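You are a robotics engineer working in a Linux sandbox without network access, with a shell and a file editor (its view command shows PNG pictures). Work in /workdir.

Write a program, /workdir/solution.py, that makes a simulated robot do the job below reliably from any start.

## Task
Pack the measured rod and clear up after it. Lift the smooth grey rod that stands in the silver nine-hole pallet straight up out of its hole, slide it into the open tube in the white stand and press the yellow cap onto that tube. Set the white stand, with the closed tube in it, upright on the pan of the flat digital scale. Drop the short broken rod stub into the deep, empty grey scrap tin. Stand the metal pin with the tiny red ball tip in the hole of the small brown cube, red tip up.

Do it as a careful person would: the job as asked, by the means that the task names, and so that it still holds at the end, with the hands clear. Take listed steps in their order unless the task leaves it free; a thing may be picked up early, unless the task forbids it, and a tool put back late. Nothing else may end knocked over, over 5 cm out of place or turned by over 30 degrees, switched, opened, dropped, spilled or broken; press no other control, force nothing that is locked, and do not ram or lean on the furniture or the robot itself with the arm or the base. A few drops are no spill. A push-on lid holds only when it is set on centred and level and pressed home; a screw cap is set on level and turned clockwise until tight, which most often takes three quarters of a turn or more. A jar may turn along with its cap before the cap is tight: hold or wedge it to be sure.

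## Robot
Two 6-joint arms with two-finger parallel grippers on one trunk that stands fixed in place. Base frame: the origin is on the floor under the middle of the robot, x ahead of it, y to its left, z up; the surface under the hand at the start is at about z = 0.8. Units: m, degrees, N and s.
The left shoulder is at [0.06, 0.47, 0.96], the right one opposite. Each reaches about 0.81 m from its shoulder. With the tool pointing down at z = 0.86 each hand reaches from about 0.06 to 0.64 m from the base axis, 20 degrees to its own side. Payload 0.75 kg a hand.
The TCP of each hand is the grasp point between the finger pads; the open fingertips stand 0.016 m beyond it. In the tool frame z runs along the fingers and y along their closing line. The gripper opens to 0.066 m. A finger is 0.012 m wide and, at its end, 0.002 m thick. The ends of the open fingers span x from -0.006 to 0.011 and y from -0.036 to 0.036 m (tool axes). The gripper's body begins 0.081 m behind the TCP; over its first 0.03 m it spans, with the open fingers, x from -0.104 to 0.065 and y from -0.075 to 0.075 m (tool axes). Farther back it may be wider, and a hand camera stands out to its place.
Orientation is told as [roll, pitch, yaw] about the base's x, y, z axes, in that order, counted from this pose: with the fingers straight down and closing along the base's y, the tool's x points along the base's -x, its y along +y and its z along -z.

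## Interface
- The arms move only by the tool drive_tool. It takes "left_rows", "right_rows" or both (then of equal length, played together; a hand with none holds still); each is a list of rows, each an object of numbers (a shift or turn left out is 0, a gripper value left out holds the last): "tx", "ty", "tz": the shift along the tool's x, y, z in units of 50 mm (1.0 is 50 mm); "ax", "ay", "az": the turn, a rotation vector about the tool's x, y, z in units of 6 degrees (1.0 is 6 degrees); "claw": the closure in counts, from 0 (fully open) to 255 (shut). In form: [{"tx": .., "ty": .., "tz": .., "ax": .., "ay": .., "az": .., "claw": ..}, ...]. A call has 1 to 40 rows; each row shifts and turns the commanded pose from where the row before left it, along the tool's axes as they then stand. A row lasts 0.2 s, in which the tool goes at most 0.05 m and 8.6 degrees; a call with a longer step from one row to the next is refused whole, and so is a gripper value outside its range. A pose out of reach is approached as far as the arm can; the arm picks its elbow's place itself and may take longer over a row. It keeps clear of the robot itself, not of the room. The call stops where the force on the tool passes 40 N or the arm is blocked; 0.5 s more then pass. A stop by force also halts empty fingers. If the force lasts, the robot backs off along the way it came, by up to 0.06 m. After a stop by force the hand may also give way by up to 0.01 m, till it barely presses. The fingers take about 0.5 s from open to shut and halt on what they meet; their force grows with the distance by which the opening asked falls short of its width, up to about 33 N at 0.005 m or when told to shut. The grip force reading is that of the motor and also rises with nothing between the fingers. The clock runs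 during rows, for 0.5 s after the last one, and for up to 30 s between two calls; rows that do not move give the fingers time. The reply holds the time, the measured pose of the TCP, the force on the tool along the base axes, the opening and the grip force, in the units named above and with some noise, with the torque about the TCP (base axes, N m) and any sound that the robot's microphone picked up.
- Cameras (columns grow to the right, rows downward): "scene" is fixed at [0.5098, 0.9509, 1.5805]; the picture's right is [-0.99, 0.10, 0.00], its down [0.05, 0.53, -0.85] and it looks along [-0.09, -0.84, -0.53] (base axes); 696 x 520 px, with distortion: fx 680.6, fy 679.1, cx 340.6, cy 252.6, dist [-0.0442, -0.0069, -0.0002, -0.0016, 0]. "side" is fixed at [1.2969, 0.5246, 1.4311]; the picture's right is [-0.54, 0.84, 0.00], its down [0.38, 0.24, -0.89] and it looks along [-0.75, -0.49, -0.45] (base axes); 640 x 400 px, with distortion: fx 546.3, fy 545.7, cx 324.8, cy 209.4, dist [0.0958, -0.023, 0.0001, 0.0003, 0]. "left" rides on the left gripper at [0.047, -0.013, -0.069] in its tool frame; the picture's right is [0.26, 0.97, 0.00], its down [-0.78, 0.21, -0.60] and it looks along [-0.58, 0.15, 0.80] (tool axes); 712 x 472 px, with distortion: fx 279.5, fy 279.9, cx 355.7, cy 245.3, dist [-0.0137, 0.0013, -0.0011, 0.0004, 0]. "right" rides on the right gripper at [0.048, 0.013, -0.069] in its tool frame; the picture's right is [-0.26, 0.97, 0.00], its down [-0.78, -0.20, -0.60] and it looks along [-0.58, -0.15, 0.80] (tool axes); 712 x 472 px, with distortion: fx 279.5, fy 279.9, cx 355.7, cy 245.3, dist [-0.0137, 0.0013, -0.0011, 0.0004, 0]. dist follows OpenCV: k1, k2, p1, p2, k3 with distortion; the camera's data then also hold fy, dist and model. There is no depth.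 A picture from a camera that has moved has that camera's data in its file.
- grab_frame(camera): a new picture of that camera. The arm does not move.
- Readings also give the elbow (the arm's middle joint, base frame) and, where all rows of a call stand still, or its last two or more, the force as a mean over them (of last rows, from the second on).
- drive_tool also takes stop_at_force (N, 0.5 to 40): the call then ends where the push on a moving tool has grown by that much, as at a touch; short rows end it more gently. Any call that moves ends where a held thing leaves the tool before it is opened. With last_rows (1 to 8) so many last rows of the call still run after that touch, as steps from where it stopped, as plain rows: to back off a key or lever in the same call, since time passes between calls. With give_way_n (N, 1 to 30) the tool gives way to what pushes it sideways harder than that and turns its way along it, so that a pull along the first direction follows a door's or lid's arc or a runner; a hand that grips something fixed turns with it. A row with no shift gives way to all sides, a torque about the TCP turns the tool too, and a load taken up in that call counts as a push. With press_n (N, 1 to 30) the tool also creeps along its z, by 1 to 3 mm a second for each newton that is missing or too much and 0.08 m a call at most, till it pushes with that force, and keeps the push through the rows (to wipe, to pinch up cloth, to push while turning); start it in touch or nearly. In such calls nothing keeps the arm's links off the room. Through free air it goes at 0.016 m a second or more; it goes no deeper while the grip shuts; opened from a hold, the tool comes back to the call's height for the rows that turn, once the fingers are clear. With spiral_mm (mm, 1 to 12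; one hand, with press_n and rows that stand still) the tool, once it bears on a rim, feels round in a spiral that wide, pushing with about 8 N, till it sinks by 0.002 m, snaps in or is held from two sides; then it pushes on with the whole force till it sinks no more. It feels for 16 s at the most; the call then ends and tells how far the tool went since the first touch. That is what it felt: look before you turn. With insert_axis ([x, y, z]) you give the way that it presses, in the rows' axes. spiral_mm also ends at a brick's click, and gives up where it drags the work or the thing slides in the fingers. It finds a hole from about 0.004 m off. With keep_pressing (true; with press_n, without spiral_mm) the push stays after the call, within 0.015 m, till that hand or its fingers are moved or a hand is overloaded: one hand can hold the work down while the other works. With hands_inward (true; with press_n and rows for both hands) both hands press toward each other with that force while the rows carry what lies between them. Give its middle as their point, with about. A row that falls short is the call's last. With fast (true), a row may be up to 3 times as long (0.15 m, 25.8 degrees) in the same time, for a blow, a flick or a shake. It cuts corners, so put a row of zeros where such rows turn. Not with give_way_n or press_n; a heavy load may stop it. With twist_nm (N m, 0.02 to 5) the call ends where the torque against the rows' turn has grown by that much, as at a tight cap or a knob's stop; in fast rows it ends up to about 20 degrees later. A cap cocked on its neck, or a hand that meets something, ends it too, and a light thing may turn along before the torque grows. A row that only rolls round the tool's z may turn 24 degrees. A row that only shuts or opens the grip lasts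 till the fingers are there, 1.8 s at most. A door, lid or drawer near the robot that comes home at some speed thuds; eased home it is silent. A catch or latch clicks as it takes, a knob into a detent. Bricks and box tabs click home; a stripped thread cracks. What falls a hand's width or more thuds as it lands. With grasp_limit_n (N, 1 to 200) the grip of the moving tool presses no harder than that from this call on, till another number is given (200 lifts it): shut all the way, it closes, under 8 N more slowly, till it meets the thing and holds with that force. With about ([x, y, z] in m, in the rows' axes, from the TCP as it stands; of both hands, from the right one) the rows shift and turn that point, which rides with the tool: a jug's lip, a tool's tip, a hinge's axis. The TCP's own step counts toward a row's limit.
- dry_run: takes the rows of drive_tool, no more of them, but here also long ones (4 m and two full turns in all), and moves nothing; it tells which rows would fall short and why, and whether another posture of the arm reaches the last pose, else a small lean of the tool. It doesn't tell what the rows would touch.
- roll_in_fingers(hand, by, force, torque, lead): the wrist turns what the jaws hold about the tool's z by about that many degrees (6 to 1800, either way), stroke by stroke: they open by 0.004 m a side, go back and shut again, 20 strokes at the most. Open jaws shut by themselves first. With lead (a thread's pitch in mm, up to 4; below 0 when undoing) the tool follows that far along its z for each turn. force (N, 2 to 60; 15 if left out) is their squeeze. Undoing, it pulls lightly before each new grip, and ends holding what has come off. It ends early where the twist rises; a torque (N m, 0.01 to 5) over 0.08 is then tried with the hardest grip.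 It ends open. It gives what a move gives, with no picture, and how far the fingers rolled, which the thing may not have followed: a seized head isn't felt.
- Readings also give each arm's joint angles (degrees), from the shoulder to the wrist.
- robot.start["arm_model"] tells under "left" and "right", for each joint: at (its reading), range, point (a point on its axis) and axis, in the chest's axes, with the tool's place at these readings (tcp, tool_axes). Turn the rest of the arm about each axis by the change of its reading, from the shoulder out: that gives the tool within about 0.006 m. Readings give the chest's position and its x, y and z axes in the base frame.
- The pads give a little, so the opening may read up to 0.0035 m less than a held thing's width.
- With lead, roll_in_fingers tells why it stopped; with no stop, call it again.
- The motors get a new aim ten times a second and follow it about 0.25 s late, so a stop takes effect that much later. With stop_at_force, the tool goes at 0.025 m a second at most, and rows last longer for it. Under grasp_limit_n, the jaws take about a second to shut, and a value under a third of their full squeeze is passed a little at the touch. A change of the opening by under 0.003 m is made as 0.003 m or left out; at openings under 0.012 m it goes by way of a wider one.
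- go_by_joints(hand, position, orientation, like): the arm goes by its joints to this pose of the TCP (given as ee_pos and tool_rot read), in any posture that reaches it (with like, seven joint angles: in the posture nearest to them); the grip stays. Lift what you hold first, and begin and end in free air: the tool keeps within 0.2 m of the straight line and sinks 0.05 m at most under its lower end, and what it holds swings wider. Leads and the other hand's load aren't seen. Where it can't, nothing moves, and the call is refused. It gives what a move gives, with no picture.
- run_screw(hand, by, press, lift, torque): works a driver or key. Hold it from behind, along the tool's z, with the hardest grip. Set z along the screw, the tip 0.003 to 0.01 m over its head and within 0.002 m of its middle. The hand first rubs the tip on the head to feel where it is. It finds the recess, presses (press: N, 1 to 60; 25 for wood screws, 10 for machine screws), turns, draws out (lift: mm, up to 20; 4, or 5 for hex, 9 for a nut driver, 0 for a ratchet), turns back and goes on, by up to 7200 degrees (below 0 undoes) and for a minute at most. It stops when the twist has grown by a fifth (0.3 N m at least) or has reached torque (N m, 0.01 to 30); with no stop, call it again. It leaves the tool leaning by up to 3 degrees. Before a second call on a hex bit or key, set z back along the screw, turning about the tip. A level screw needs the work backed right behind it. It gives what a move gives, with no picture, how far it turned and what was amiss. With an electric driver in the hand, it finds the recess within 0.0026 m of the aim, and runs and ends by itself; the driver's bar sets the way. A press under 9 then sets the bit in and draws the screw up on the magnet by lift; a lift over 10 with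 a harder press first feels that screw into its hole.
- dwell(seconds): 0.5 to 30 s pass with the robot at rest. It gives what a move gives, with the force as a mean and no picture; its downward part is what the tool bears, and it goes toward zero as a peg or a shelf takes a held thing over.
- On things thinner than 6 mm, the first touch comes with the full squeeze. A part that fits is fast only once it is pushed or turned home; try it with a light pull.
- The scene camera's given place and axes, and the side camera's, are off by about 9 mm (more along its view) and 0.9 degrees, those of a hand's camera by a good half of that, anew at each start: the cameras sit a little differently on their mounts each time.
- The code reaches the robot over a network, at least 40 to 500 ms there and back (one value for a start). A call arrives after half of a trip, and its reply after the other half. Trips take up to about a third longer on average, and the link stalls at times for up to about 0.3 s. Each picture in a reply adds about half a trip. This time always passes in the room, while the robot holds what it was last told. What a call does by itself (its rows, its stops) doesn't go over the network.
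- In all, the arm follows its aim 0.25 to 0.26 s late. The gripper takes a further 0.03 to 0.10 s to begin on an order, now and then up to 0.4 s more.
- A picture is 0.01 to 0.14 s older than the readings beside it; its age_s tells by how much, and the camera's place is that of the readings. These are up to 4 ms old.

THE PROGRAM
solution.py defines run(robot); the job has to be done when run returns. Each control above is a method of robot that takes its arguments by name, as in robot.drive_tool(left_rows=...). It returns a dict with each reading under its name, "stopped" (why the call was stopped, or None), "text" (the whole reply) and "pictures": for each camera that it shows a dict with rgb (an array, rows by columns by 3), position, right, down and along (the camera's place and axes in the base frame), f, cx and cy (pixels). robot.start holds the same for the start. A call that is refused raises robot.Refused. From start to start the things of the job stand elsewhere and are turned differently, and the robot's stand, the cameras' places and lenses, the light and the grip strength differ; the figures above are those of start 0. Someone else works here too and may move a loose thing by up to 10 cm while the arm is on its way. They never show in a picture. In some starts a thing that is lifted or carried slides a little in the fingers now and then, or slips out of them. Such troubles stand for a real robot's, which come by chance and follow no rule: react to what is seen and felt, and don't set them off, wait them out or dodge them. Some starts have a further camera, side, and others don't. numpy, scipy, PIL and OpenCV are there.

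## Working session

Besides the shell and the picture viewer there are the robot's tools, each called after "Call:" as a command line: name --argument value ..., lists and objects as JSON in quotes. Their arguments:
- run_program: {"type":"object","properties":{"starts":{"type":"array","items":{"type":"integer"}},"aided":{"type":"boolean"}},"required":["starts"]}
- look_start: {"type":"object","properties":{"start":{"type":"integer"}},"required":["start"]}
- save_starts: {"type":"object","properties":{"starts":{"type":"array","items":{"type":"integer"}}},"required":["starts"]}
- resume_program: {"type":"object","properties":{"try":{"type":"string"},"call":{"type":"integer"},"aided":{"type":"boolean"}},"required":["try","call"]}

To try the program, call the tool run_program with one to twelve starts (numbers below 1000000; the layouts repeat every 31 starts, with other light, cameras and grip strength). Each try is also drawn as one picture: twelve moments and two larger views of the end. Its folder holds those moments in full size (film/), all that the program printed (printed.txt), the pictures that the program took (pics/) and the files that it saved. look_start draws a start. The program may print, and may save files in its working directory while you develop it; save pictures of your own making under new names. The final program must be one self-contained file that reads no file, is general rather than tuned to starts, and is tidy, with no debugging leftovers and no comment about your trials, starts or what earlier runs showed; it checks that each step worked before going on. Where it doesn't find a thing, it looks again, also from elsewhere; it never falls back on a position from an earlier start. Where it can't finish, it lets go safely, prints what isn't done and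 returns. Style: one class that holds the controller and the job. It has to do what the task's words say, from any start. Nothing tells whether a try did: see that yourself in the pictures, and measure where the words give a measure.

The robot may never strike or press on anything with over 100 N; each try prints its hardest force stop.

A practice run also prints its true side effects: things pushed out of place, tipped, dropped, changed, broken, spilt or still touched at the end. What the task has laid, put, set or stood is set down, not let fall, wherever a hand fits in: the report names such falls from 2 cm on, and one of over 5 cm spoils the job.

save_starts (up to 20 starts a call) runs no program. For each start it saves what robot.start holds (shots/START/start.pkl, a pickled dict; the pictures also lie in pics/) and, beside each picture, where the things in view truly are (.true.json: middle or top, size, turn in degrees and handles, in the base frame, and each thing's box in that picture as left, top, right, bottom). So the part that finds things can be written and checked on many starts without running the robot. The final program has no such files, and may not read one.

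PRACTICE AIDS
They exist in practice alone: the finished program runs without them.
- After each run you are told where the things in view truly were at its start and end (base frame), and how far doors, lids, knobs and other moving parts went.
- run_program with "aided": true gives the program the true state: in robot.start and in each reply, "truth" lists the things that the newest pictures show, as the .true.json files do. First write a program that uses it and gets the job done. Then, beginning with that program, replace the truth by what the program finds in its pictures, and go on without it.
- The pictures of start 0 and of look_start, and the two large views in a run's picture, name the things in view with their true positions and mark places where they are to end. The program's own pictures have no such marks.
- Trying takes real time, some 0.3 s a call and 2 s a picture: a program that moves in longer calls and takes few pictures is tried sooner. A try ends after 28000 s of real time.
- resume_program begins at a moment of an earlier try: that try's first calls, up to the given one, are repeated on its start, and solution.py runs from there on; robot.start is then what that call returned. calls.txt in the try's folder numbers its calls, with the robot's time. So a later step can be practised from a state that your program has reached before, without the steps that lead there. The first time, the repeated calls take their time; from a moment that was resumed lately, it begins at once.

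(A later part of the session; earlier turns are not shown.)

Call:
run_program --starts '[40,41,42,43,44,45,46,47,48,49]' --aided true

```text
start 40: the program ran to its end; ended at 1850 s after 963 calls; force stops 0; side effects: none; picture: runs/024_start40/film.png
truly, at the start (base frame, m): carbide rod blank middle [0.519, -0.208, 0.894], turned -180.0 degrees; yellow cap packing tube top [0.55, -0.081, 0.809], turned -180.0 degrees; packing tube middle [0.55, -0.081, 0.85], turned -180.0 degrees; tube stand middle [0.55, -0.081, 0.82], turned -180.0 degrees; flat digital scale pan top [0.588, 0.069, 0.818], turned -90.0 degrees; broken rod stub middle [0.383, 0.14, 0.815], turned -34.0 degrees; carbide scrap tin middle [0.379, 0.22, 0.838], turned 27.0 degrees; ruby tipped master pin middle [0.455, -0.212, 0.869], turned -180.0 degrees; master pin stand bore top [0.37, -0.131, 0.808], turned -180.0 degrees; master pin stand middle [0.37, -0.131, 0.82], turned -180.0 degrees; tube cap middle [0.42, -0.061, 0.814], turned -180.0 degrees; flat digital scale tare button middle [0.484, 0.014, 0.819], slid to -0.0 (shut 0.0, open 0.002); aluminium rod pallet middle [0.482, -0.25, 0.833], turned -180.0 degrees; oil felt tin middle [0.38, 0.349, 0.808], turned -180.0 degrees; flat digital scale middle [0.57, 0.069, 0.809], turned -90.0 degrees
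truly, at the end (base frame, m): carbide rod blank middle [0.57, 0.051, 0.878], turned -163.0 degrees; yellow cap packing tube top [0.57, 0.051, 0.827], turned -148.0 degrees; packing tube middle [0.57, 0.051, 0.868], turned -148.0 degrees; tube stand middle [0.57, 0.051, 0.838], turned -135.0 degrees; flat digital scale pan top [0.588, 0.069, 0.818], turned -90.0 degrees; broken rod stub middle [0.471, 0.218, 0.81], turned 90.0 degrees; carbide scrap tin middle [0.45, 0.217, 0.838], turned 31.0 degrees; ruby tipped master pin middle [0.356, -0.126, 0.852], turned 16.0 degrees; master pin stand bore top [0.356, -0.126, 0.808], turned -176.0 degrees; felt oiling block middle [0.39, 0.469, 0.812], turned -165.0 degrees; oil felt tin middle [0.38, 0.349, 0.808], turned -180.0 degrees; rubber stamp middle [0.4, 0.55, 0.839], turned -100.0 degrees; aluminium rod pallet middle [0.482, -0.25, 0.833], turned 180.0 degrees; machine hatch door middle [0.39, -0.645, 1.366], slid to 0.0 (shut 0.0, open 0.37); chuck jaw middle [0.35, -0.807, 1.145], slid to -0.0 (shut 0.0, open 0.003); bench brush middle [0.617, 0.497, 0.822], turned -160.0 degrees
truly, parts that move: flat digital scale tare button slides from 0 (shut) to 2 (open) mm: -0 at the start, -0 to -0 on the way, -0 at the end; ink pad lid turns from 0 (shut) to 180 (open) degrees: 180 at the start, 180 to 180 on the way, 180 at the end; machine hatch door slides from 0 (shut) to 370 (open) mm: 0 at the start, 0 to 0 on the way, 0 at the end; chuck jaw slides from 0 (shut) to 3 (open) mm: -0 at the start, -0 to -0 on the way, -0 at the end; measuring spindle turns from 0 (shut) to 360 (open) degrees: 0 at the start, 0 to 0 on the way, 0 at the end

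start 41: the program ran to its end; ended at 494 s after 274 calls; force stops 0; side effects: none; picture: runs/024_start41/film.png
truly, at the start (base frame, m): carbide rod blank middle [0.519, -0.309, 0.894], turned 180.0 degrees; yellow cap packing tube top [0.55, -0.183, 0.809], turned 180.0 degrees; packing tube middle [0.55, -0.183, 0.85], turned 180.0 degrees; tube stand middle [0.55, -0.183, 0.82], turned 180.0 degrees; flat digital scale pan top [0.588, -0.033, 0.818], turned -90.0 degrees; broken rod stub middle [0.405, -0.046, 0.815], turned -161.0 degrees; carbide scrap tin middle [0.392, 0.099, 0.838], turned 71.0 degrees; ruby tipped master pin middle [0.455, -0.314, 0.869], turned 180.0 degrees; master pin stand bore top [0.37, -0.233, 0.808], turned 180.0 degrees; aluminium rod pallet middle [0.482, -0.351, 0.833], turned 180.0 degrees; master pin stand middle [0.37, -0.233, 0.82], turned 180.0 degrees; flat digital scale tare button middle [0.484, -0.088, 0.819], slid to -0.0 (shut 0.0, open 0.002); tube cap middle [0.42, -0.163, 0.814], turned 180.0 degrees; oil felt tin middle [0.38, 0.247, 0.808], turned 180.0 degrees; flat digital scale middle [0.57, -0.033, 0.809], turned -90.0 degrees; machine hatch door middle [0.39, -0.646, 1.366], slid to 0.0 (shut 0.0, open 0.37)
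truly, at the end (base frame, m): carbide rod blank middle [0.579, -0.043, 0.878], turned -137.0 degrees; yellow cap packing tube top [0.579, -0.043, 0.827], turned -151.0 degrees; packing tube middle [0.579, -0.043, 0.868], turned -151.0 degrees; tube stand middle [0.578, -0.044, 0.838], turned -150.0 degrees; flat digital scale pan top [0.588, -0.033, 0.818], turned -90.0 degrees; broken rod stub middle [0.411, 0.096, 0.81], turned -97.0 degrees; carbide scrap tin middle [0.392, 0.099, 0.838], turned 71.0 degrees; ruby tipped master pin middle [0.371, -0.236, 0.852], turned 0.0 degrees; master pin stand bore top [0.371, -0.236, 0.808], turned 179.0 degrees; felt oiling block middle [0.39, 0.367, 0.812], turned -165.0 degrees; rubber stamp middle [0.4, 0.55, 0.839], turned -100.0 degrees; aluminium rod pallet middle [0.482, -0.351, 0.833], turned 180.0 degrees; master pin stand middle [0.371, -0.236, 0.82], turned 179.0 degrees; oil felt tin middle [0.38, 0.247, 0.808], turned 180.0 degrees; machine hatch door middle [0.39, -0.646, 1.366], slid to 0.0 (shut 0.0, open 0.37); bench brush middle [0.617, 0.497, 0.822], turned -160.0 degrees
truly, parts that move: flat digital scale tare button slides from 0 (shut) to 2 (open) mm: -0 at the start, -0 to -0 on the way, -0 at the end; machine hatch door slides from 0 (shut) to 370 (open) mm: 0 at the start, 0 to 0 on the way, 0 at the end; ink pad lid turns from 0 (shut) to 180 (open) degrees: 180 at the start, 180 to 180 on the way, 180 at the end

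start 42: the program ran to its end; ended at 480 s after 281 calls; force stops 0; side effects: none; picture: runs/024_start42/film.png
truly, at the start (base frame, m): carbide rod blank middle [0.519, -0.227, 0.894], turned -180.0 degrees; yellow cap packing tube top [0.55, -0.101, 0.809], turned -180.0 degrees; packing tube middle [0.55, -0.101, 0.85], turned -180.0 degrees; tube stand middle [0.55, -0.101, 0.82], turned -180.0 degrees; flat digital scale pan top [0.588, 0.049, 0.818], turned -90.0 degrees; broken rod stub middle [0.46, -0.063, 0.815], turned 162.0 degrees; carbide scrap tin middle [0.461, 0.222, 0.838], turned -2.0 degrees; ruby tipped master pin middle [0.455, -0.231, 0.869], turned -180.0 degrees; master pin stand bore top [0.37, -0.151, 0.808], turned -180.0 degrees; master pin stand middle [0.37, -0.151, 0.82], turned -180.0 degrees; tube cap middle [0.42, -0.081, 0.814], turned -180.0 degrees; flat digital scale tare button middle [0.484, -0.006, 0.819], slid to -0.0 (shut 0.0, open 0.002); aluminium rod pallet middle [0.482, -0.269, 0.833], turned -180.0 degrees; oil felt tin middle [0.38, 0.329, 0.808], turned -180.0 degrees; flat digital scale middle [0.57, 0.049, 0.809], turned -90.0 degrees
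truly, at the end (base frame, m): carbide rod blank middle [0.568, 0.031, 0.878], turned -113.0 degrees; yellow cap packing tube top [0.568, 0.03, 0.827], turned -129.0 degrees; packing tube middle [0.568, 0.03, 0.868], turned -129.0 degrees; tube stand middle [0.569, 0.03, 0.838], turned -135.0 degrees; flat digital scale pan top [0.588, 0.049, 0.818], turned -90.0 degrees; broken rod stub middle [0.48, 0.224, 0.81], turned 82.0 degrees; carbide scrap tin middle [0.462, 0.222, 0.838], turned -2.0 degrees; ruby tipped master pin middle [0.371, -0.151, 0.852], turned 22.0 degrees; master pin stand bore top [0.371, -0.152, 0.808], turned 180.0 degrees; felt oiling block middle [0.39, 0.449, 0.812], turned -165.0 degrees; rubber stamp middle [0.4, 0.55, 0.839], turned -100.0 degrees; oil felt tin middle [0.38, 0.329, 0.808], turned -180.0 degrees; aluminium rod pallet middle [0.482, -0.269, 0.833], turned -180.0 degrees; machine hatch door middle [0.39, -0.645, 1.366], slid to 0.0 (shut 0.0, open 0.37); master pin stand middle [0.371, -0.152, 0.82], turned 180.0 degrees; ink pad lid middle [0.415, 0.677, 0.803], turned to 180.0 degrees (shut 0.0, open 180.0)
truly, parts that move: flat digital scale tare button slides from 0 (shut) to 2 (open) mm: -0 at the start, -0 to -0 on the way, -0 at the end; ink pad lid turns from 0 (shut) to 180 (open) degrees: 180 at the start, 180 to 180 on the way, 180 at the end; machine hatch door slides from 0 (shut) to 370 (open) mm: 0 at the start, 0 to 0 on the way, 0 at the end

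start 43: the program ran to its end; ended at 479 s after 272 calls; force stops 0; side effects: none; picture: runs/024_start43/film.png
truly, at the start (base frame, m): carbide rod blank middle [0.512, -0.326, 0.894], turned -180.0 degrees; yellow cap packing tube top [0.542, -0.2, 0.809], turned -180.0 degrees; packing tube middle [0.542, -0.2, 0.85], turned -180.0 degrees; tube stand middle [0.542, -0.2, 0.82], turned -180.0 degrees; flat digital scale pan top [0.58, -0.05, 0.818], turned -90.0 degrees; broken rod stub middle [0.351, -0.003, 0.815], turned -59.0 degrees; carbide scrap tin middle [0.435, 0.101, 0.838], turned 171.0 degrees; ruby tipped master pin middle [0.448, -0.33, 0.869], turned -180.0 degrees; master pin stand bore top [0.362, -0.25, 0.808], turned -180.0 degrees; master pin stand middle [0.362, -0.25, 0.82], turned -180.0 degrees; aluminium rod pallet middle [0.475, -0.368, 0.833], turned -180.0 degrees; tube cap middle [0.412, -0.18, 0.814], turned -180.0 degrees; flat digital scale tare button middle [0.476, -0.105, 0.819], slid to -0.0 (shut 0.0, open 0.002); oil felt tin middle [0.372, 0.23, 0.808], turned -180.0 degrees; flat digital scale middle [0.562, -0.05, 0.809], turned -90.0 degrees; felt oiling block middle [0.382, 0.35, 0.812], turned -165.0 degrees
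truly, at the end (base frame, m): carbide rod blank middle [0.571, -0.06, 0.878], turned -123.0 degrees; yellow cap packing tube top [0.571, -0.061, 0.827], turned -154.0 degrees; packing tube middle [0.571, -0.061, 0.868], turned -154.0 degrees; tube stand middle [0.571, -0.06, 0.838], turned -164.0 degrees; flat digital scale pan top [0.58, -0.05, 0.818], turned -90.0 degrees; broken rod stub middle [0.429, 0.114, 0.81], turned -155.0 degrees; carbide scrap tin middle [0.435, 0.101, 0.838], turned 171.0 degrees; ruby tipped master pin middle [0.362, -0.253, 0.852], turned 4.0 degrees; master pin stand bore top [0.362, -0.253, 0.808], turned 180.0 degrees; felt oiling block middle [0.382, 0.35, 0.812], turned -165.0 degrees; aluminium rod pallet middle [0.475, -0.368, 0.833], turned 180.0 degrees; master pin stand middle [0.362, -0.253, 0.82], turned 180.0 degrees; oil felt tin middle [0.372, 0.23, 0.808], turned -180.0 degrees; machine hatch door middle [0.34, -0.695, 1.366], slid to 0.0 (shut 0.0, open 0.37); measuring spindle middle [0.3, -0.87, 1.124], turned to 0.0 degrees (shut 0.0, open 360.0)
truly, parts that move: flat digital scale tare button slides from 0 (shut) to 2 (open) mm: -0 at the start, -0 to -0 on the way, -0 at the end; ink pad lid turns from 0 (shut) to 180 (open) degrees: 180 at the start, 180 to 180 on the way, 180 at the end; machine hatch door slides from 0 (shut) to 370 (open) mm: 0 at the start, 0 to 0 on the way, 0 at the end; measuring spindle turns from 0 (shut) to 360 (open) degrees: 0 at the start, 0 to 0 on the way, 0 at the end

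start 44: the program ran to its end; ended at 715 s after 387 calls; force stops 0; side effects: none; picture: runs/024_start44/film.png
truly, at the start (base frame, m): carbide rod blank middle [0.519, -0.385, 0.894], turned -180.0 degrees; yellow cap packing tube top [0.55, -0.258, 0.809], turned -180.0 degrees; packing tube middle [0.55, -0.258, 0.85], turned -180.0 degrees; tube stand middle [0.55, -0.258, 0.82], turned -180.0 degrees; flat digital scale pan top [0.588, -0.108, 0.818], turned -90.0 degrees; broken rod stub middle [0.391, -0.099, 0.815], turned 83.0 degrees; carbide scrap tin middle [0.383, -0.024, 0.838], turned -169.0 degrees; ruby tipped master pin middle [0.455, -0.389, 0.869], turned -180.0 degrees; master pin stand bore top [0.37, -0.308, 0.808], turned -180.0 degrees; aluminium rod pallet middle [0.482, -0.427, 0.833], turned -180.0 degrees; oil felt tin middle [0.38, 0.172, 0.808], turned -180.0 degrees; master pin stand middle [0.37, -0.308, 0.82], turned -180.0 degrees; machine hatch door middle [0.39, -0.645, 1.366], slid to 0.0 (shut 0.0, open 0.37); flat digital scale tare button middle [0.484, -0.163, 0.819], slid to -0.0 (shut 0.0, open 0.002); chuck jaw middle [0.35, -0.807, 1.145], slid to -0.0 (shut 0.0, open 0.003); tube cap middle [0.42, -0.238, 0.814], turned -180.0 degrees
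truly, at the end (base frame, m): carbide rod blank middle [0.589, -0.118, 0.878], turned -175.0 degrees; yellow cap packing tube top [0.59, -0.118, 0.827], turned -164.0 degrees; packing tube middle [0.59, -0.118, 0.868], turned -164.0 degrees; tube stand middle [0.59, -0.118, 0.838], turned -165.0 degrees; flat digital scale pan top [0.588, -0.108, 0.818], turned -90.0 degrees; broken rod stub middle [0.364, -0.014, 0.81], turned -164.0 degrees; carbide scrap tin middle [0.382, -0.02, 0.838], turned -169.0 degrees; ruby tipped master pin middle [0.372, -0.309, 0.852], turned 87.0 degrees; master pin stand bore top [0.372, -0.31, 0.808], turned -180.0 degrees; master pin stand middle [0.372, -0.31, 0.82], turned -180.0 degrees; aluminium rod pallet middle [0.476, -0.423, 0.833], turned -177.0 degrees; felt oiling block middle [0.39, 0.292, 0.812], turned -165.0 degrees; machine hatch door middle [0.39, -0.645, 1.366], slid to 0.0 (shut 0.0, open 0.37); oil felt tin middle [0.38, 0.172, 0.808], turned -180.0 degrees; chuck jaw middle [0.35, -0.807, 1.145], slid to -0.0 (shut 0.0, open 0.003); measuring spindle middle [0.35, -0.82, 1.124], turned to 0.0 degrees (shut 0.0, open 360.0)
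truly, parts that move: machine hatch door slides from 0 (shut) to 370 (open) mm: 0 at the start, 0 to 0 on the way, 0 at the end; flat digital scale tare button slides from 0 (shut) to 2 (open) mm: -0 at the start, -0 to -0 on the way, -0 at the end; chuck jaw slides from 0 (shut) to 3 (open) mm: -0 at the start, -0 to -0 on the way, -0 at the end; ink pad lid turns from 0 (shut) to 180 (open) degrees: 180 at the start, 180 to 180 on the way, 180 at the end; measuring spindle turns from 0 (shut) to 360 (open) degrees: 0 at the start, 0 to 0 on the way, 0 at the end; spare key turns from 0 (shut) to 360 (open) degrees: 0 at the start, 0 to 0 on the way, 0 at the end; log-in key turns from 0 (shut) to 90 (open) degrees: 90 at the start, 90 to 90 on the way, 90 at the end; measure start button slides from 0 (shut) to 3 (open) mm: -0 at the start, -0 to -0 on the way, -0 at the end

start 45: the program ran to its end; ended at 896 s after 360 calls; force stops 0; side effects: none; picture: runs/024_start45/film.png
truly, at the start (base frame, m): carbide rod blank middle [0.519, -0.336, 0.894], turned 180.0 degrees; yellow cap packing tube top [0.55, -0.21, 0.809], turned 180.0 degrees; packing tube middle [0.55, -0.21, 0.85], turned 180.0 degrees; tube stand middle [0.55, -0.21, 0.82], turned 180.0 degrees; flat digital scale pan top [0.588, -0.06, 0.818], turned -90.0 degrees; broken rod stub middle [0.428, -0.021, 0.815], turned -109.0 degrees; carbide scrap tin middle [0.391, 0.081, 0.838], turned 163.0 degrees; ruby tipped master pin middle [0.455, -0.341, 0.869], turned 180.0 degrees; master pin stand bore top [0.37, -0.26, 0.808], turned 180.0 degrees; oil felt tin middle [0.38, 0.22, 0.808], turned 180.0 degrees; master pin stand middle [0.37, -0.26, 0.82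], turned 180.0 degrees; flat digital scale tare button middle [0.484, -0.115, 0.819], slid to -0.0 (shut 0.0, open 0.002); tube cap middle [0.42, -0.19, 0.814], turned 180.0 degrees; flat digital scale middle [0.57, -0.06, 0.809], turned -90.0 degrees; aluminium rod pallet middle [0.482, -0.378, 0.833], turned 180.0 degrees; felt oiling block middle [0.39, 0.34, 0.812], turned -165.0 degrees
truly, at the end (base frame, m): carbide rod blank middle [0.558, -0.162, 0.86], turned 150.0 degrees; yellow cap packing tube top [0.558, -0.163, 0.809], turned 162.0 degrees; packing tube middle [0.558, -0.163, 0.85], turned 162.0 degrees; tube stand middle [0.557, -0.164, 0.82], turned -180.0 degrees; flat digital scale pan top [0.588, -0.059, 0.818], turned -90.0 degrees; broken rod stub middle [0.401, 0.099, 0.81], turned 158.0 degrees; carbide scrap tin middle [0.392, 0.084, 0.838], turned 163.0 degrees; ruby tipped master pin middle [0.369, -0.265, 0.852], turned 5.0 degrees; master pin stand bore top [0.369, -0.265, 0.808], turned 178.0 degrees; felt oiling block middle [0.39, 0.34, 0.812], turned -165.0 degrees; aluminium rod pallet middle [0.482, -0.378, 0.833], turned 180.0 degrees; master pin stand middle [0.369, -0.265, 0.82], turned 178.0 degrees; oil felt tin middle [0.38, 0.22, 0.808], turned 180.0 degrees; machine hatch door middle [0.39, -0.646, 1.366], slid to 0.0 (shut 0.0, open 0.37); bench brush middle [0.617, 0.497, 0.822], turned -160.0 degrees; measuring spindle middle [0.35, -0.82, 1.124], turned to 0.0 degrees (shut 0.0, open 360.0)
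truly, parts that move: flat digital scale tare button slides from 0 (shut) to 2 (open) mm: -0 at the start, -0 to -0 on the way, -0 at the end; ink pad lid turns from 0 (shut) to 180 (open) degrees: 180 at the start, 180 to 180 on the way, 180 at the end; machine hatch door slides from 0 (shut) to 370 (open) mm: 0 at the start, 0 to 0 on the way, 0 at the end; measuring spindle turns from 0 (shut) to 360 (open) degrees: 0 at the start, 0 to 0 on the way, 0 at the end
Not done: the stand

start 46: the program ran to its end; ended at 495 s after 277 calls; force stops 0; side effects: none; picture: runs/024_start46/film.png
truly, at the start (base frame, m): carbide rod blank middle [0.469, -0.277, 0.894], turned 180.0 degrees; yellow cap packing tube top [0.5, -0.151, 0.809], turned 180.0 degrees; packing tube middle [0.5, -0.151, 0.85], turned 180.0 degrees; tube stand middle [0.5, -0.151, 0.82], turned 180.0 degrees; flat digital scale pan top [0.538, -0.001, 0.818], turned -90.0 degrees; broken rod stub middle [0.359, 0.065, 0.815], turned -59.0 degrees; carbide scrap tin middle [0.337, 0.149, 0.838], turned -164.0 degrees; ruby tipped master pin middle [0.405, -0.282, 0.869], turned 180.0 degrees; master pin stand bore top [0.32, -0.201, 0.808], turned 180.0 degrees; flat digital scale tare button middle [0.434, -0.056, 0.819], slid to -0.0 (shut 0.0, open 0.002); tube cap middle [0.37, -0.131, 0.814], turned 180.0 degrees; master pin stand middle [0.32, -0.201, 0.82], turned 180.0 degrees; flat digital scale middle [0.52, -0.001, 0.809], turned -90.0 degrees; aluminium rod pallet middle [0.432, -0.319, 0.833], turned 180.0 degrees; oil felt tin middle [0.33, 0.279, 0.808], turned 180.0 degrees
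truly, at the end (base frame, m): carbide rod blank middle [0.53, -0.01, 0.878], turned -83.0 degrees; yellow cap packing tube top [0.53, -0.01, 0.827], turned -94.0 degrees; packing tube middle [0.53, -0.01, 0.868], turned -94.0 degrees; tube stand middle [0.53, -0.011, 0.838], turned -106.0 degrees; flat digital scale pan top [0.538, -0.001, 0.818], turned -90.0 degrees; broken rod stub middle [0.344, 0.169, 0.81], turned -168.0 degrees; carbide scrap tin middle [0.337, 0.151, 0.838], turned -163.0 degrees; ruby tipped master pin middle [0.321, -0.203, 0.852], turned -13.0 degrees; master pin stand bore top [0.32, -0.203, 0.808], turned 179.0 degrees; rubber stamp middle [0.35, 0.5, 0.839], turned -100.0 degrees; felt oiling block middle [0.34, 0.399, 0.812], turned -165.0 degrees; aluminium rod pallet middle [0.432, -0.319, 0.833], turned 180.0 degrees; oil felt tin middle [0.33, 0.279, 0.808], turned 180.0 degrees; bench brush middle [0.567, 0.447, 0.822], turned -160.0 degrees; ink pad lid middle [0.365, 0.627, 0.803], turned to 180.0 degrees (shut 0.0, open 180.0); master pin stand middle [0.32, -0.203, 0.82], turned 179.0 degrees
truly, parts that move: flat digital scale tare button slides from 0 (shut) to 2 (open) mm: -0 at the start, -0 to -0 on the way, -0 at the end; ink pad lid turns from 0 (shut) to 180 (open) degrees: 180 at the start, 180 to 180 on the way, 180 at the end; machine hatch door slides from 0 (shut) to 370 (open) mm: 0 at the start, 0 to 0 on the way, 0 at the end

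start 47: the program ran to its end; ended at 531 s after 337 calls; force stops 0; side effects: none; picture: runs/024_start47/film.png
truly, at the start (base frame, m): carbide rod blank middle [0.519, -0.342, 0.894], turned 180.0 degrees; yellow cap packing tube top [0.55, -0.216, 0.809], turned 180.0 degrees; packing tube middle [0.55, -0.216, 0.85], turned 180.0 degrees; tube stand middle [0.55, -0.216, 0.82], turned 180.0 degrees; flat digital scale pan top [0.588, -0.066, 0.818], turned -90.0 degrees; broken rod stub middle [0.4, -0.02, 0.815], turned -151.0 degrees; carbide scrap tin middle [0.396, 0.09, 0.838], turned -85.0 degrees; ruby tipped master pin middle [0.455, -0.347, 0.869], turned 180.0 degrees; master pin stand bore top [0.37, -0.266, 0.808], turned 180.0 degrees; rubber stamp middle [0.4, 0.55, 0.839], turned -100.0 degrees; felt oiling block middle [0.39, 0.334, 0.812], turned -165.0 degrees; bench brush middle [0.617, 0.497, 0.822], turned -160.0 degrees; ink pad lid middle [0.415, 0.677, 0.803], turned to 180.0 degrees (shut 0.0, open 180.0); oil felt tin middle [0.38, 0.214, 0.808], turned 180.0 degrees; master pin stand middle [0.37, -0.266, 0.82], turned 180.0 degrees; ink pad middle [0.415, 0.749, 0.807], turned 180.0 degrees
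truly, at the end (base frame, m): carbide rod blank middle [0.58, -0.073, 0.878], turned -164.0 degrees; yellow cap packing tube top [0.58, -0.074, 0.827], turned -168.0 degrees; packing tube middle [0.58, -0.074, 0.868], turned -168.0 degrees; tube stand middle [0.58, -0.074, 0.838], turned -165.0 degrees; flat digital scale pan top [0.588, -0.066, 0.818], turned -90.0 degrees; broken rod stub middle [0.398, 0.074, 0.81], turned -176.0 degrees; carbide scrap tin middle [0.396, 0.089, 0.838], turned -85.0 degrees; ruby tipped master pin middle [0.372, -0.266, 0.852], turned 8.0 degrees; master pin stand bore top [0.372, -0.267, 0.808], turned 179.0 degrees; aluminium rod pallet middle [0.482, -0.384, 0.833], turned 180.0 degrees; rubber stamp middle [0.4, 0.55, 0.839], turned -100.0 degrees; felt oiling block middle [0.39, 0.334, 0.812], turned -165.0 degrees; master pin stand middle [0.372, -0.267, 0.82], turned 179.0 degrees; oil felt tin middle [0.38, 0.214, 0.808], turned 180.0 degrees; machine hatch door middle [0.39, -0.646, 1.366], slid to 0.0 (shut 0.0, open 0.37); ink pad lid middle [0.415, 0.677, 0.803], turned to 180.0 degrees (shut 0.0, open 180.0)
truly, parts that move: ink pad lid turns from 0 (shut) to 180 (open) degrees: 180 at the start, 180 to 180 on the way, 180 at the end; flat digital scale tare button slides from 0 (shut) to 2 (open) mm: -0 at the start, -0 to -0 on the way, -0 at the end; machine hatch door slides from 0 (shut) to 370 (open) mm: 0 at the start, 0 to 0 on the way, 0 at the end

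start 48: the program ran to its end; ended at 472 s after 271 calls; force stops 0; side effects: none; picture: runs/024_start48/film.png
truly, at the start (base frame, m): carbide rod blank middle [0.469, -0.327, 0.894], turned 180.0 degrees; yellow cap packing tube top [0.5, -0.2, 0.809], turned 180.0 degrees; packing tube middle [0.5, -0.2, 0.85], turned 180.0 degrees; tube stand middle [0.5, -0.2, 0.82], turned 180.0 degrees; flat digital scale pan top [0.538, -0.05, 0.818], turned -90.0 degrees; broken rod stub middle [0.383, -0.069, 0.815], turned 26.0 degrees; carbide scrap tin middle [0.34, 0.081, 0.838], turned -163.0 degrees; ruby tipped master pin middle [0.405, -0.332, 0.869], turned 180.0 degrees; master pin stand bore top [0.32, -0.25, 0.808], turned 180.0 degrees; aluminium rod pallet middle [0.432, -0.369, 0.833], turned 180.0 degrees; master pin stand middle [0.32, -0.25, 0.82], turned 180.0 degrees; flat digital scale tare button middle [0.434, -0.105, 0.819], slid to -0.0 (shut 0.0, open 0.002); tube cap middle [0.37, -0.18, 0.814], turned 180.0 degrees; oil felt tin middle [0.33, 0.23, 0.808], turned 180.0 degrees; flat digital scale middle [0.52, -0.05, 0.809], turned -90.0 degrees; machine hatch door middle [0.34, -0.646, 1.366], slid to 0.0 (shut 0.0, open 0.37)
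truly, at the end (base frame, m): carbide rod blank middle [0.54, -0.052, 0.878], turned -170.0 degrees; yellow cap packing tube top [0.54, -0.051, 0.827], turned -155.0 degrees; packing tube middle [0.54, -0.051, 0.868], turned -155.0 degrees; tube stand middle [0.54, -0.051, 0.838], turned -166.0 degrees; flat digital scale pan top [0.538, -0.05, 0.818], turned -90.0 degrees; broken rod stub middle [0.333, 0.066, 0.81], turned 154.0 degrees; carbide scrap tin middle [0.34, 0.081, 0.838], turned -163.0 degrees; ruby tipped master pin middle [0.321, -0.253, 0.852], turned -39.0 degrees; master pin stand bore top [0.321, -0.253, 0.808], turned 179.0 degrees; aluminium rod pallet middle [0.432, -0.369, 0.833], turned 180.0 degrees; felt oiling block middle [0.34, 0.35, 0.812], turned -165.0 degrees; rubber stamp middle [0.35, 0.55, 0.839], turned -100.0 degrees; master pin stand middle [0.321, -0.253, 0.82], turned 179.0 degrees; oil felt tin middle [0.33, 0.23, 0.808], turned 180.0 degrees; bench brush middle [0.567, 0.497, 0.822], turned -160.0 degrees; machine hatch door middle [0.34, -0.646, 1.366], slid to 0.0 (shut 0.0, open 0.37)
truly, parts that move: flat digital scale tare button slides from 0 (shut) to 2 (open) mm: -0 at the start, -0 to -0 on the way, -0 at the end; machine hatch door slides from 0 (shut) to 370 (open) mm: 0 at the start, 0 to 0 on the way, 0 at the end

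start 49: the program ran to its end; ended at 504 s after 274 calls; force stops 0; side effects: none; picture: runs/024_start49/film.png
truly, at the start (base frame, m): carbide rod blank middle [0.519, -0.283, 0.894], turned -180.0 degrees; yellow cap packing tube top [0.55, -0.157, 0.809], turned -180.0 degrees; packing tube middle [0.55, -0.157, 0.85], turned -180.0 degrees; tube stand middle [0.55, -0.157, 0.82], turned -180.0 degrees; flat digital scale pan top [0.588, -0.007, 0.818], turned -90.0 degrees; broken rod stub middle [0.399, -0.025, 0.815], turned -101.0 degrees; carbide scrap tin middle [0.393, 0.129, 0.838], turned -88.0 degrees; ruby tipped master pin middle [0.455, -0.287, 0.869], turned -180.0 degrees; master pin stand bore top [0.37, -0.207, 0.808], turned -180.0 degrees; master pin stand middle [0.37, -0.207, 0.82], turned -180.0 degrees; aluminium rod pallet middle [0.482, -0.325, 0.833], turned -180.0 degrees; tube cap middle [0.42, -0.137, 0.814], turned -180.0 degrees; flat digital scale tare button middle [0.484, -0.062, 0.819], slid to -0.0 (shut 0.0, open 0.002); oil felt tin middle [0.38, 0.273, 0.808], turned -180.0 degrees; flat digital scale middle [0.57, -0.007, 0.809], turned -90.0 degrees
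truly, at the end (base frame, m): carbide rod blank middle [0.58, -0.017, 0.878], turned -147.0 degrees; yellow cap packing tube top [0.581, -0.017, 0.827], turned -163.0 degrees; packing tube middle [0.581, -0.017, 0.868], turned -163.0 degrees; tube stand middle [0.581, -0.017, 0.838], turned -150.0 degrees; flat digital scale pan top [0.588, -0.007, 0.818], turned -90.0 degrees; broken rod stub middle [0.394, 0.115, 0.81], turned -176.0 degrees; carbide scrap tin middle [0.393, 0.129, 0.838], turned -88.0 degrees; ruby tipped master pin middle [0.37, -0.209, 0.852], turned 21.0 degrees; master pin stand bore top [0.371, -0.209, 0.808], turned -180.0 degrees; felt oiling block middle [0.39, 0.393, 0.812], turned -165.0 degrees; aluminium rod pallet middle [0.482, -0.325, 0.833], turned 180.0 degrees; oil felt tin middle [0.38, 0.273, 0.808], turned -180.0 degrees; master pin stand middle [0.371, -0.209, 0.82], turned -180.0 degrees; machine hatch door middle [0.39, -0.695, 1.366], slid to 0.0 (shut 0.0, open 0.37); measuring spindle middle [0.35, -0.87, 1.124], turned to 0.0 degrees (shut 0.0, open 360.0)
truly, parts that move: flat digital scale tare button slides from 0 (shut) to 2 (open) mm: -0 at the start, -0 to -0 on the way, -0 at the end; ink pad lid turns from 0 (shut) to 180 (open) degrees: 180 at the start, 180 to 180 on the way, 180 at the end; machine hatch door slides from 0 (shut) to 370 (open) mm: 0 at the start, 0 to 0 on the way, 0 at the end; measuring spindle turns from 0 (shut) to 360 (open) degrees: 0 at the start, 0 to 0 on the way, 0 at the end
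```

```bash
cd /workdir/dev; for s in 40 41 42 43 44 45 46 47 48 49; do echo "== $s"; grep "SETBACK\|STOPPED\|> search\|> relocate\|< enter False" ../runs/024_start$s/log.txt | sed 's/  */ /g' | cut -c1-90 | tr '\n' ';'; echo; done
```

```text
== 40
158 < enter False ;193 > relocate scale;247 STOPPED stopped in row 7 (left hand): the held thing left the tool; the commanded pose;248 SETBACK the stub slipped out of the fingers.;248 > search stub;282 > relocate tin;288 > search tin;300 SETBACK the tin has been moved.;366 < enter False cpu 1.9;391 SETBACK the pin stuck in the cube.;425 < enter False cpu 2.3;460 < enter False cpu 2.2;495 < enter False cpu 1.9;495 SETBACK the pin did not get past the rim of the cube.;528 < enter False cpu 1.8;564 < enter False cpu 2.1;598 < enter False cpu 2.0;598 SETBACK the pin did not get past the rim of the cube.;614 > relocate pin;620 > search pin;653 > relocate pin;681 > relocate cube;721 < enter False ;755 < enter False ;787 < enter False ;787 SETBACK the pin did not get past the rim of the cube.;821 < enter False ;855 < enter False ;886 < enter False ;886 SETBACK the pin did not get past the rim of the cube.;886 SETBACK the cube is out of reach.;959 > relocate cap;
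== 41
146 > relocate scale;271 > relocate cap;
== 42
143 > relocate scale;278 > relocate cap;
== 43
143 > relocate scale;269 > relocate cap;
== 44
 92 < enter False ;174 > relocate scale;243 > relocate pin;249 > search pin;269 SETBACK the pin has been moved.;269 > relocate pin;306 > relocate pin;313 > search pin;325 SETBACK the pin had to be set down anew for a better grip.;346 > relocate cube;384 > relocate cap;
== 45
141 > relocate scale;162 STOPPED stopped in row 6 (right hand): the held thing left the tool; the commanded pos;163 SETBACK the stand slipped out of the fingers.;163 > search stand;182 > relocate scale;185 > relocate stand;187 SETBACK no hand can take the stand.;187 > relocate scale;190 > relocate stand;192 SETBACK no hand can take the stand.;192 > relocate scale;195 > relocate stand;197 SETBACK no hand can take the stand.;197 > relocate scale;200 > relocate stand;202 SETBACK no hand can take the stand.;202 > relocate scale;205 > relocate stand;207 SETBACK no hand can take the stand.;207 > relocate scale;210 > relocate stand;212 SETBACK no hand can take the stand.;212 > relocate scale;215 > relocate stand;217 SETBACK no hand can take the stand.;217 > relocate scale;220 > relocate stand;222 SETBACK no hand can take the stand.;222 > relocate scale;225 > relocate stand;227 SETBACK no hand can take the stand.;309 > relocate scale;312 > relocate stand;314 SETBACK no hand can take the stand.;314 > relocate scale;317 > relocate stand;319 SETBACK no hand can take the stand.;319 > relocate scale;322 > relocate stand;324 SETBACK no hand can take the stand.;324 > relocate scale;327 > relocate stand;329 SETBACK no hand can take the stand.;329 > relocate scale;332 > relocate stand;334 SETBACK no hand can take the stand.;334 > relocate scale;337 > relocate stand;339 SETBACK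 no hand can take the stand.;339 > relocate scale;342 > relocate stand;344 SETBACK no hand can take the stand.;344 > relocate scale;347 > relocate stand;349 SETBACK no hand can take the stand.;349 > relocate scale;352 > relocate stand;354 SETBACK no hand can take the stand.;354 > relocate scale;357 > relocate stand;359 SETBACK no hand can take the stand.;
== 46
148 > relocate scale;274 > relocate cap;
== 47
 88 < enter False ;125 < enter False ;210 > relocate scale;334 > relocate cap;
== 48
147 > relocate scale;210 > relocate pin;214 SETBACK the pin has been moved.;268 > relocate cap;
== 49
144 > relocate scale;234 > relocate cube;271 > relocate cap;
```

```bash
cd /workdir/dev; W=190 ./lg 24_40 318 395
```

```text
318 . r 1 [447.7 -199.7 95.6] lag [-2.7 -0.1 -1.0] gap 25.9 Fz 5 miss [-0.4 -0.7 -5.9] rot [-0.2 0.0 -0.1] 
319 . r 3 [448.2 -198.8 90.2] lag [-3.0 -1.4 -0.3] gap 25.9 Fz 6 miss [-1.4 -1.0 -0.5] rot [-0.3 0.0 -0.0] 
319 < slide 0.5 
320 PIC 72 r pallet 0.92 pin 0.86 
320 > slide right 3
321 . r 1 [448.6 -198.9 86.1] lag [-3.6 -1.7 0.5] gap 25.9 Fz 4 miss [-1.6 -0.6 -2.4] rot [-0.2 -0.1 0.1] 
322 . r 2 [448.4 -199.7 83.9] lag [-3.8 -1.7 0.7] gap 25.9 Fz 5 miss [-0.9 -0.2 -0.2] rot [-0.2 -0.2 0.3] 
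322 < slide 0.2 
322 > slide right 1.5
323 . r 1 [447.7 -200.4 81.0] lag [-3.3 -1.3 1.0] gap 25.9 Fz 4 miss [0.0 -0.2 -4.4] rot [-0.1 -0.3 0.3] 
324 . r 1 [447.4 -200.6 79.6] lag [-2.9 -1.1 0.9] gap 25.9 Fz 4 miss [0.4 -0.3 -3.0] rot [-0.2 -0.3 0.3] 
325 . r 1 [447.2 -200.7 78.8] lag [-2.4 -1.0 0.2] gap 25.9 Fz 5 miss [0.6 -0.4 -2.2] rot [-0.1 -0.3 0.3] 
326 . r 1 [447.3 -200.6 78.5] lag [-2.2 -1.0 -1.0] gap 25.9 Fz 6 miss [0.5 -0.4 -1.9] rot [-0.1 -0.3 0.3] 
327 . r 1 [447.5 -200.7 78.5] lag [-2.0 -0.9 -2.5] gap 26.2 Fz 10 miss [0.4 -0.2 -1.9] rot [-0.2 -0.3 0.3] 
327 < slide 1.9 
328 . r 1 [448.2 -200.6 78.8] lag [0.3 0.9 4.4] gap 25.9 Fz 0 
329 . r 0 [449.0 -200.2 79.2] lag [-0.5 0.5 4.0] gap 8.9 Fz 0 
330 PIC 73 r pallet 0.91 pin 0.92 | pin in hand [37.9 0.1 38.8] ax [54.5 -0.2]
330 > slide right 7
331 . r 1 [451.0 -198.6 83.6] lag [-0.8 0.6 13.7] gap 8.9 Fz -4 miss [-2.3 0.2 5.3] rot [-0.1 0.2 0.0] 
332 . r 3 [450.6 -198.8 84.8] lag [-1.4 -0.1 16.7] gap 8.9 Fz -3 miss [-1.9 0.0 4.1] rot [0.0 0.0 0.3] 
333 . r 2 [450.4 -198.9 84.8] lag [-1.9 -0.6 20.0] gap 8.9 Fz -4 miss [-1.6 -0.0 4.1] rot [0.1 0.0 0.3] 
334 . r 2 [449.8 -199.4 89.5] lag [-1.9 -0.8 18.6] gap 8.9 Fz -4 miss [-0.9 -0.1 -0.6] rot [0.0 0.1 0.3] 
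334 < slide -0.6 
334 < pick right 
334 JOINTS pick pin [ 45 45 59 -26 98 -45]
335 . r 35 [359.9 -119.3 123.0] lag [-2.2 -0.1 0.0] gap 8.9 Fz 4 
336 PIC 74 r pallet 0.84 cube 0.83 pin 0.86 | pin in hand [37.8 0.2 38.9] ax [54.4 -0.2]
336 > enter right pin
336 > steer right 1.5
337 . r 4 [360.8 -123.1 114.8] lag [-1.2 -0.8 15.3] gap 8.9 Fz -2 miss [0.1 1.0 -0.2] rot [-0.2 0.1 0.1] 
337 > slide right 3 10 1.5
338 . r 1 [360.9 -124.7 112.2] lag [-0.4 -1.1 15.3] gap 8.9 Fz -3 miss [-3.5 -3.9 -8.6] rot [-0.3 -0.0 0.2] 
339 . r 2 [361.0 -126.1 109.9] lag [-0.0 -1.1 15.0] gap 8.9 Fz -3 miss [-2.3 -3.2 -6.3] rot [-0.3 -0.0 0.1] 
340 . r 2 [361.6 -126.7 108.2] lag [0.1 -1.9 14.1] gap 8.9 Fz -3 miss [-2.2 -2.4 -4.6] rot [-0.2 -0.1 0.1] 
341 . r 2 [362.2 -129.1 104.6] lag [0.2 -1.0 15.2] gap 8.9 Fz -3 miss [-0.3 -0.8 -1.0] rot [-0.2 -0.2 0.0] 
341 < slide 1.3 
342 PIC 75 r cube 1.00 pin 0.93 | pin in hand [40.1 0.2 42.5] ax [52.9 -0.2]
342 > slide right 1.5 5 0.7
343 . r 1 [362.4 -131.3 102.1] lag [0.7 -0.2 16.1] gap 8.9 Fz -3 miss [-1.4 -2.6 -0.8] rot [-0.5 1.4 -0.1] 
344 . r 1 [364.3 -132.6 102.0] lag [-0.3 -0.4 15.6] gap 8.9 Fz -4 miss [-1.3 -0.3 -0.7] rot [-0.5 1.3 -0.3] 
345 . r 1 [364.1 -133.8 100.5] lag [-0.2 -0.1 16.5] gap 8.9 Fz -4 miss [-0.0 0.0 0.9] rot [-0.5 1.4 -0.1] 
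345 < slide -0.7 
345 > slide right 1.5 5 0.7
346 . r 1 [363.9 -134.3 99.2] lag [0.4 -0.7 16.5] gap 8.9 Fz -4 miss [-2.4 -3.5 -2.9] rot [-0.5 1.4 0.0] 
347 . r 1 [364.4 -135.5 99.7] lag [0.7 -0.8 15.3] gap 8.9 Fz -4 miss [-1.6 -2.5 -3.3] rot [-0.4 1.4 0.0] 
348 . r 1 [365.6 -136.6 98.8] lag [0.0 -0.5 15.1] gap 8.9 Fz -3 miss [-1.3 -1.0 -2.4] rot [-0.5 1.3 -0.1] 
349 . r 1 [365.0 -137.6 97.2] lag [0.7 -0.3 15.4] gap 8.9 Fz -5 miss [-0.2 -1.0 -0.9] rot [-0.4 1.3 -0.0] 
350 . r 1 [365.5 -137.8 97.3] lag [0.7 -0.7 14.6] gap 8.9 Fz -2 miss [-0.3 -0.4 -1.0] rot [-0.4 1.3 -0.1] 
351 . r 1 [365.8 -138.1 97.3] lag [0.6 -0.8 13.9] gap 8.9 Fz -2 miss [-0.3 -0.1 -1.0] rot [-0.4 1.2 -0.1] 
352 . r 1 [365.7 -138.7 96.4] lag [0.8 -0.6 14.0] gap 8.9 Fz -4 miss [0.4 0.2 -0.1] rot [-0.4 1.3 -0.1] 
352 < slide -0.2 
353 . r 18 [360.7 -121.8 96.4] lag [-2.5 1.1 0.8] gap 8.9 Fz 1 
353 > slide right 1.5 5 0.7
354 . r 1 [360.5 -121.7 93.8] lag [-2.4 1.2 0.1] gap 8.9 Fz 4 miss [-0.9 1.2 -7.2] rot [0.5 0.2 -0.1] 
355 . r 1 [360.7 -121.2 93.7] lag [-3.3 0.3 -1.4] gap 8.9 Fz 5 miss [-1.5 1.2 -7.1] rot [0.6 0.2 -0.1] 
356 . r 1 [360.4 -120.8 93.6] lag [-3.9 -0.7 -2.8] gap 8.9 Fz 7 miss [-1.8 1.1 -7.1] rot [0.7 0.4 -0.2] 
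357 . r 1 [359.7 -120.7 93.2] lag [-4.1 -1.7 -3.8] gap 8.9 Fz 9 miss [-1.8 1.3 -6.7] rot [1.3 1.0 -0.5] 
358 . r 1 [359.3 -121.2 93.0] lag [-4.6 -1.9 -5.1] gap 8.9 Fz 10 miss [-1.4 1.2 -6.5] rot [1.5 1.0 -0.6] 
358 < slide 6.5 
359 PIC 76 r pallet 0.81 cube 0.96 pin 0.77 | pin in hand [40.0 0.3 43.2] ax [52.2 -0.3]
359 > slide right 7
360 . r 1 [358.0 -122.5 93.2] lag [-1.4 2.1 15.5] gap 8.9 Fz -4 miss [1.2 -1.3 27.6] rot [-0.4 -0.6 0.3] 
361 . r 4 [357.6 -122.0 96.4] lag [-0.2 2.0 19.3] gap 8.9 Fz -8 miss [0.9 -1.8 24.4] rot [-0.6 -0.6 1.0] 
362 . r 4 [357.9 -122.2 101.4] lag [0.6 2.2 21.2] gap 8.9 Fz -8 miss [1.0 -1.5 19.3] rot [-0.6 -0.7 1.0] 
363 . r 4 [359.4 -121.2 108.6] lag [0.0 1.4 20.9] gap 8.9 Fz -9 miss [-0.5 -0.5 12.1] rot [-0.7 -0.7 1.1] 
364 . r 4 [359.2 -121.6 116.8] lag [0.3 1.4 19.7] gap 8.9 Fz -9 miss [-0.0 -0.5 4.0] rot [-0.8 -0.8 1.1] 
365 . r 2 [359.7 -121.5 120.1] lag [0.1 1.1 19.5] gap 8.9 Fz -8 miss [-0.4 -0.2 0.6] rot [-0.7 -0.8 1.1] 
365 < slide 0.6 
366 PIC 77 r pallet 0.88 cube 0.89 pin 0.79 | pin in hand [37.3 0.2 42.5] ax [50.9 -0.2]
366 < enter False cpu 1.9
366 JOINTS enter pin [ 66 43 67 -44 101 127]
366 > enter right pin
366 > steer right 1.5
367 . r 4 [359.3 -121.0 116.8] lag [-0.6 -2.1 16.9] gap 8.9 Fz -2 miss [0.9 1.2 0.5] rot [-0.5 4.2 0.5] 
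368 . r 1 [359.7 -123.4 117.2] lag [-0.5 -2.2 16.3] gap 8.9 Fz -2 miss [0.6 0.3 -0.3] rot [-0.2 0.9 -0.0] 
368 > slide right 3 10 1.5
369 . r 1 [360.6 -125.3 114.2] lag [-0.5 -2.0 16.8] gap 8.9 Fz -3 miss [-3.0 -3.8 -8.3] rot [-0.1 0.8 0.1] 
370 . r 2 [360.9 -127.0 112.1] lag [-0.2 -1.5 16.2] gap 8.9 Fz -3 miss [-1.6 -2.8 -6.2] rot [-0.2 0.8 0.2] 
371 . r 2 [361.0 -129.0 109.0] lag [0.5 -0.6 16.5] gap 8.9 Fz -2 miss [0.2 -2.0 -3.1] rot [-0.2 0.7 0.4] 
372 . r 2 [362.6 -129.0 108.8] lag [0.1 -1.5 14.2] gap 8.9 Fz -2 miss [-0.9 -0.6 -3.0] rot [0.0 0.5 0.2] 
373 . r 2 [362.0 -130.1 107.2] lag [0.9 -1.4 13.6] gap 8.9 Fz -1 miss [0.4 -0.6 -1.3] rot [-0.1 0.5 0.2] 
373 < slide 1.2 
374 PIC 78 r cube 1.00 pin 0.90 | pin in hand [39.2 0.2 48.1] ax [48.4 -0.2]
374 > slide right 1.5 5 0.7
375 . r 1 [363.2 -131.3 105.5] lag [0.7 -1.2 13.7] gap 8.9 Fz -2 miss [-1.5 -1.0 -0.4] rot [-0.3 3.0 -0.0] 
376 . r 1 [362.6 -132.5 103.7] lag [1.4 -1.1 15.0] gap 8.9 Fz -2 miss [0.0 -0.9 1.4] rot [-0.5 3.1 0.0] 
376 < slide -0.7 
376 > slide right 1.5 5 0.7
377 . r 1 [363.0 -134.0 102.4] lag [1.4 -0.8 15.5] gap 8.9 Fz -2 miss [-1.8 -3.5 -2.4] rot [-0.5 3.2 0.0] 
378 . r 1 [364.1 -134.7 101.7] lag [1.2 -1.3 15.6] gap 8.9 Fz -2 miss [-2.0 -2.2 -1.7] rot [-0.4 3.1 -0.1] 
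379 . r 1 [365.1 -135.5 101.3] lag [0.6 -1.9 15.2] gap 8.9 Fz -2 miss [-1.8 -0.8 -1.2] rot [-0.4 3.1 -0.1] 
380 . r 1 [365.9 -137.5 99.6] lag [-0.2 -1.2 16.0] gap 8.9 Fz -4 miss [-0.4 0.9 0.5] rot [-0.4 3.2 -0.1] 
380 < slide -0.6 
381 . r 17 [359.3 -123.0 99.9] lag [-2.2 1.8 2.0] gap 8.9 Fz -1 
381 > slide right 1.5 5 0.7
382 . r 1 [359.3 -122.9 98.9] lag [-2.5 1.3 -0.7] gap 8.9 Fz 3 miss [0.5 0.5 -8.6] rot [0.3 -0.2 -0.2] 
383 . r 1 [359.2 -122.5 96.2] lag [-2.5 1.1 0.5] gap 8.9 Fz 2 miss [0.5 0.3 -6.0] rot [0.1 -0.0 -0.1] 
384 . r 1 [359.1 -122.4 94.7] lag [-2.3 1.2 0.5] gap 8.9 Fz 2 miss [0.6 0.2 -4.5] rot [0.1 0.1 -0.0] 
385 . r 1 [359.2 -121.9 94.3] lag [-2.4 1.0 -0.6] gap 8.9 Fz 3 miss [-0.1 0.1 -4.1] rot [0.2 -0.0 -0.1] 
386 . r 1 [359.5 -121.5 94.2] lag [-2.7 0.5 -2.0] gap 8.9 Fz 5 miss [-0.8 0.3 -4.0] rot [0.4 -0.0 -0.2] 
387 . r 1 [359.6 -121.7 94.1] lag [-3.2 0.3 -3.4] gap 8.9 Fz 7 miss [-0.7 0.7 -3.9] rot [0.4 0.1 -0.4] 
388 . r 1 [359.9 -121.5 94.0] lag [-4.0 -0.1 -4.8] gap 8.9 Fz 8 miss [-1.2 1.0 -3.8] rot [0.7 0.1 -0.4] 
388 < slide 3.8 
389 PIC 79 r cube 0.69 pin 0.82 | pin in hand [39.3 0.1 47.9] ax [48.9 -0.2]
389 < enter True 
389 JOINTS enter pin [ 65 43 70 -40 96 130]
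389 > slide right 5
390 . r 1 [360.8 -121.2 93.7] lag [-4.4 -1.1 -9.2] gap 8.9 Fz 12 miss [-1.0 0.8 -23.6] rot [0.4 0.3 -0.5] 
391 . r 3 [361.4 -121.6 92.5] lag [-5.6 -1.0 -13.0] gap 8.9 Fz 15 miss [-1.1 1.9 -22.4] rot [0.7 0.6 -0.7] 
391 < slide 22.4 
391 SETBACK the pin stuck in the cube.
391 > stand_pin
392 . r 7 [360.8 -120.0 128.3] lag [-1.1 1.1 19.9] gap 8.9 Fz -8 
393 PIC 80 r pallet 0.93 cube 0.90 pin 0.64 | pin in hand [36.7 -0.1 43.2] ax [51.0 -0.1]
393 > enter right pin
393 > steer right 1.5
394 . r 4 [359.3 -121.2 118.6] lag [-0.9 -0.6 17.0] gap 8.9 Fz -2 miss [-1.0 -1.0 -1.6] rot [-0.2 0.1 -0.1] 
395 . r 1 [359.7 -123.0 117.3] lag [-0.5 -0.4 17.2] gap 8.9 Fz -3 miss [0.2 0.3 -0.3] rot [-0.1 -0.0 -0.2] 
395 > slide right 3 10 1.5
```

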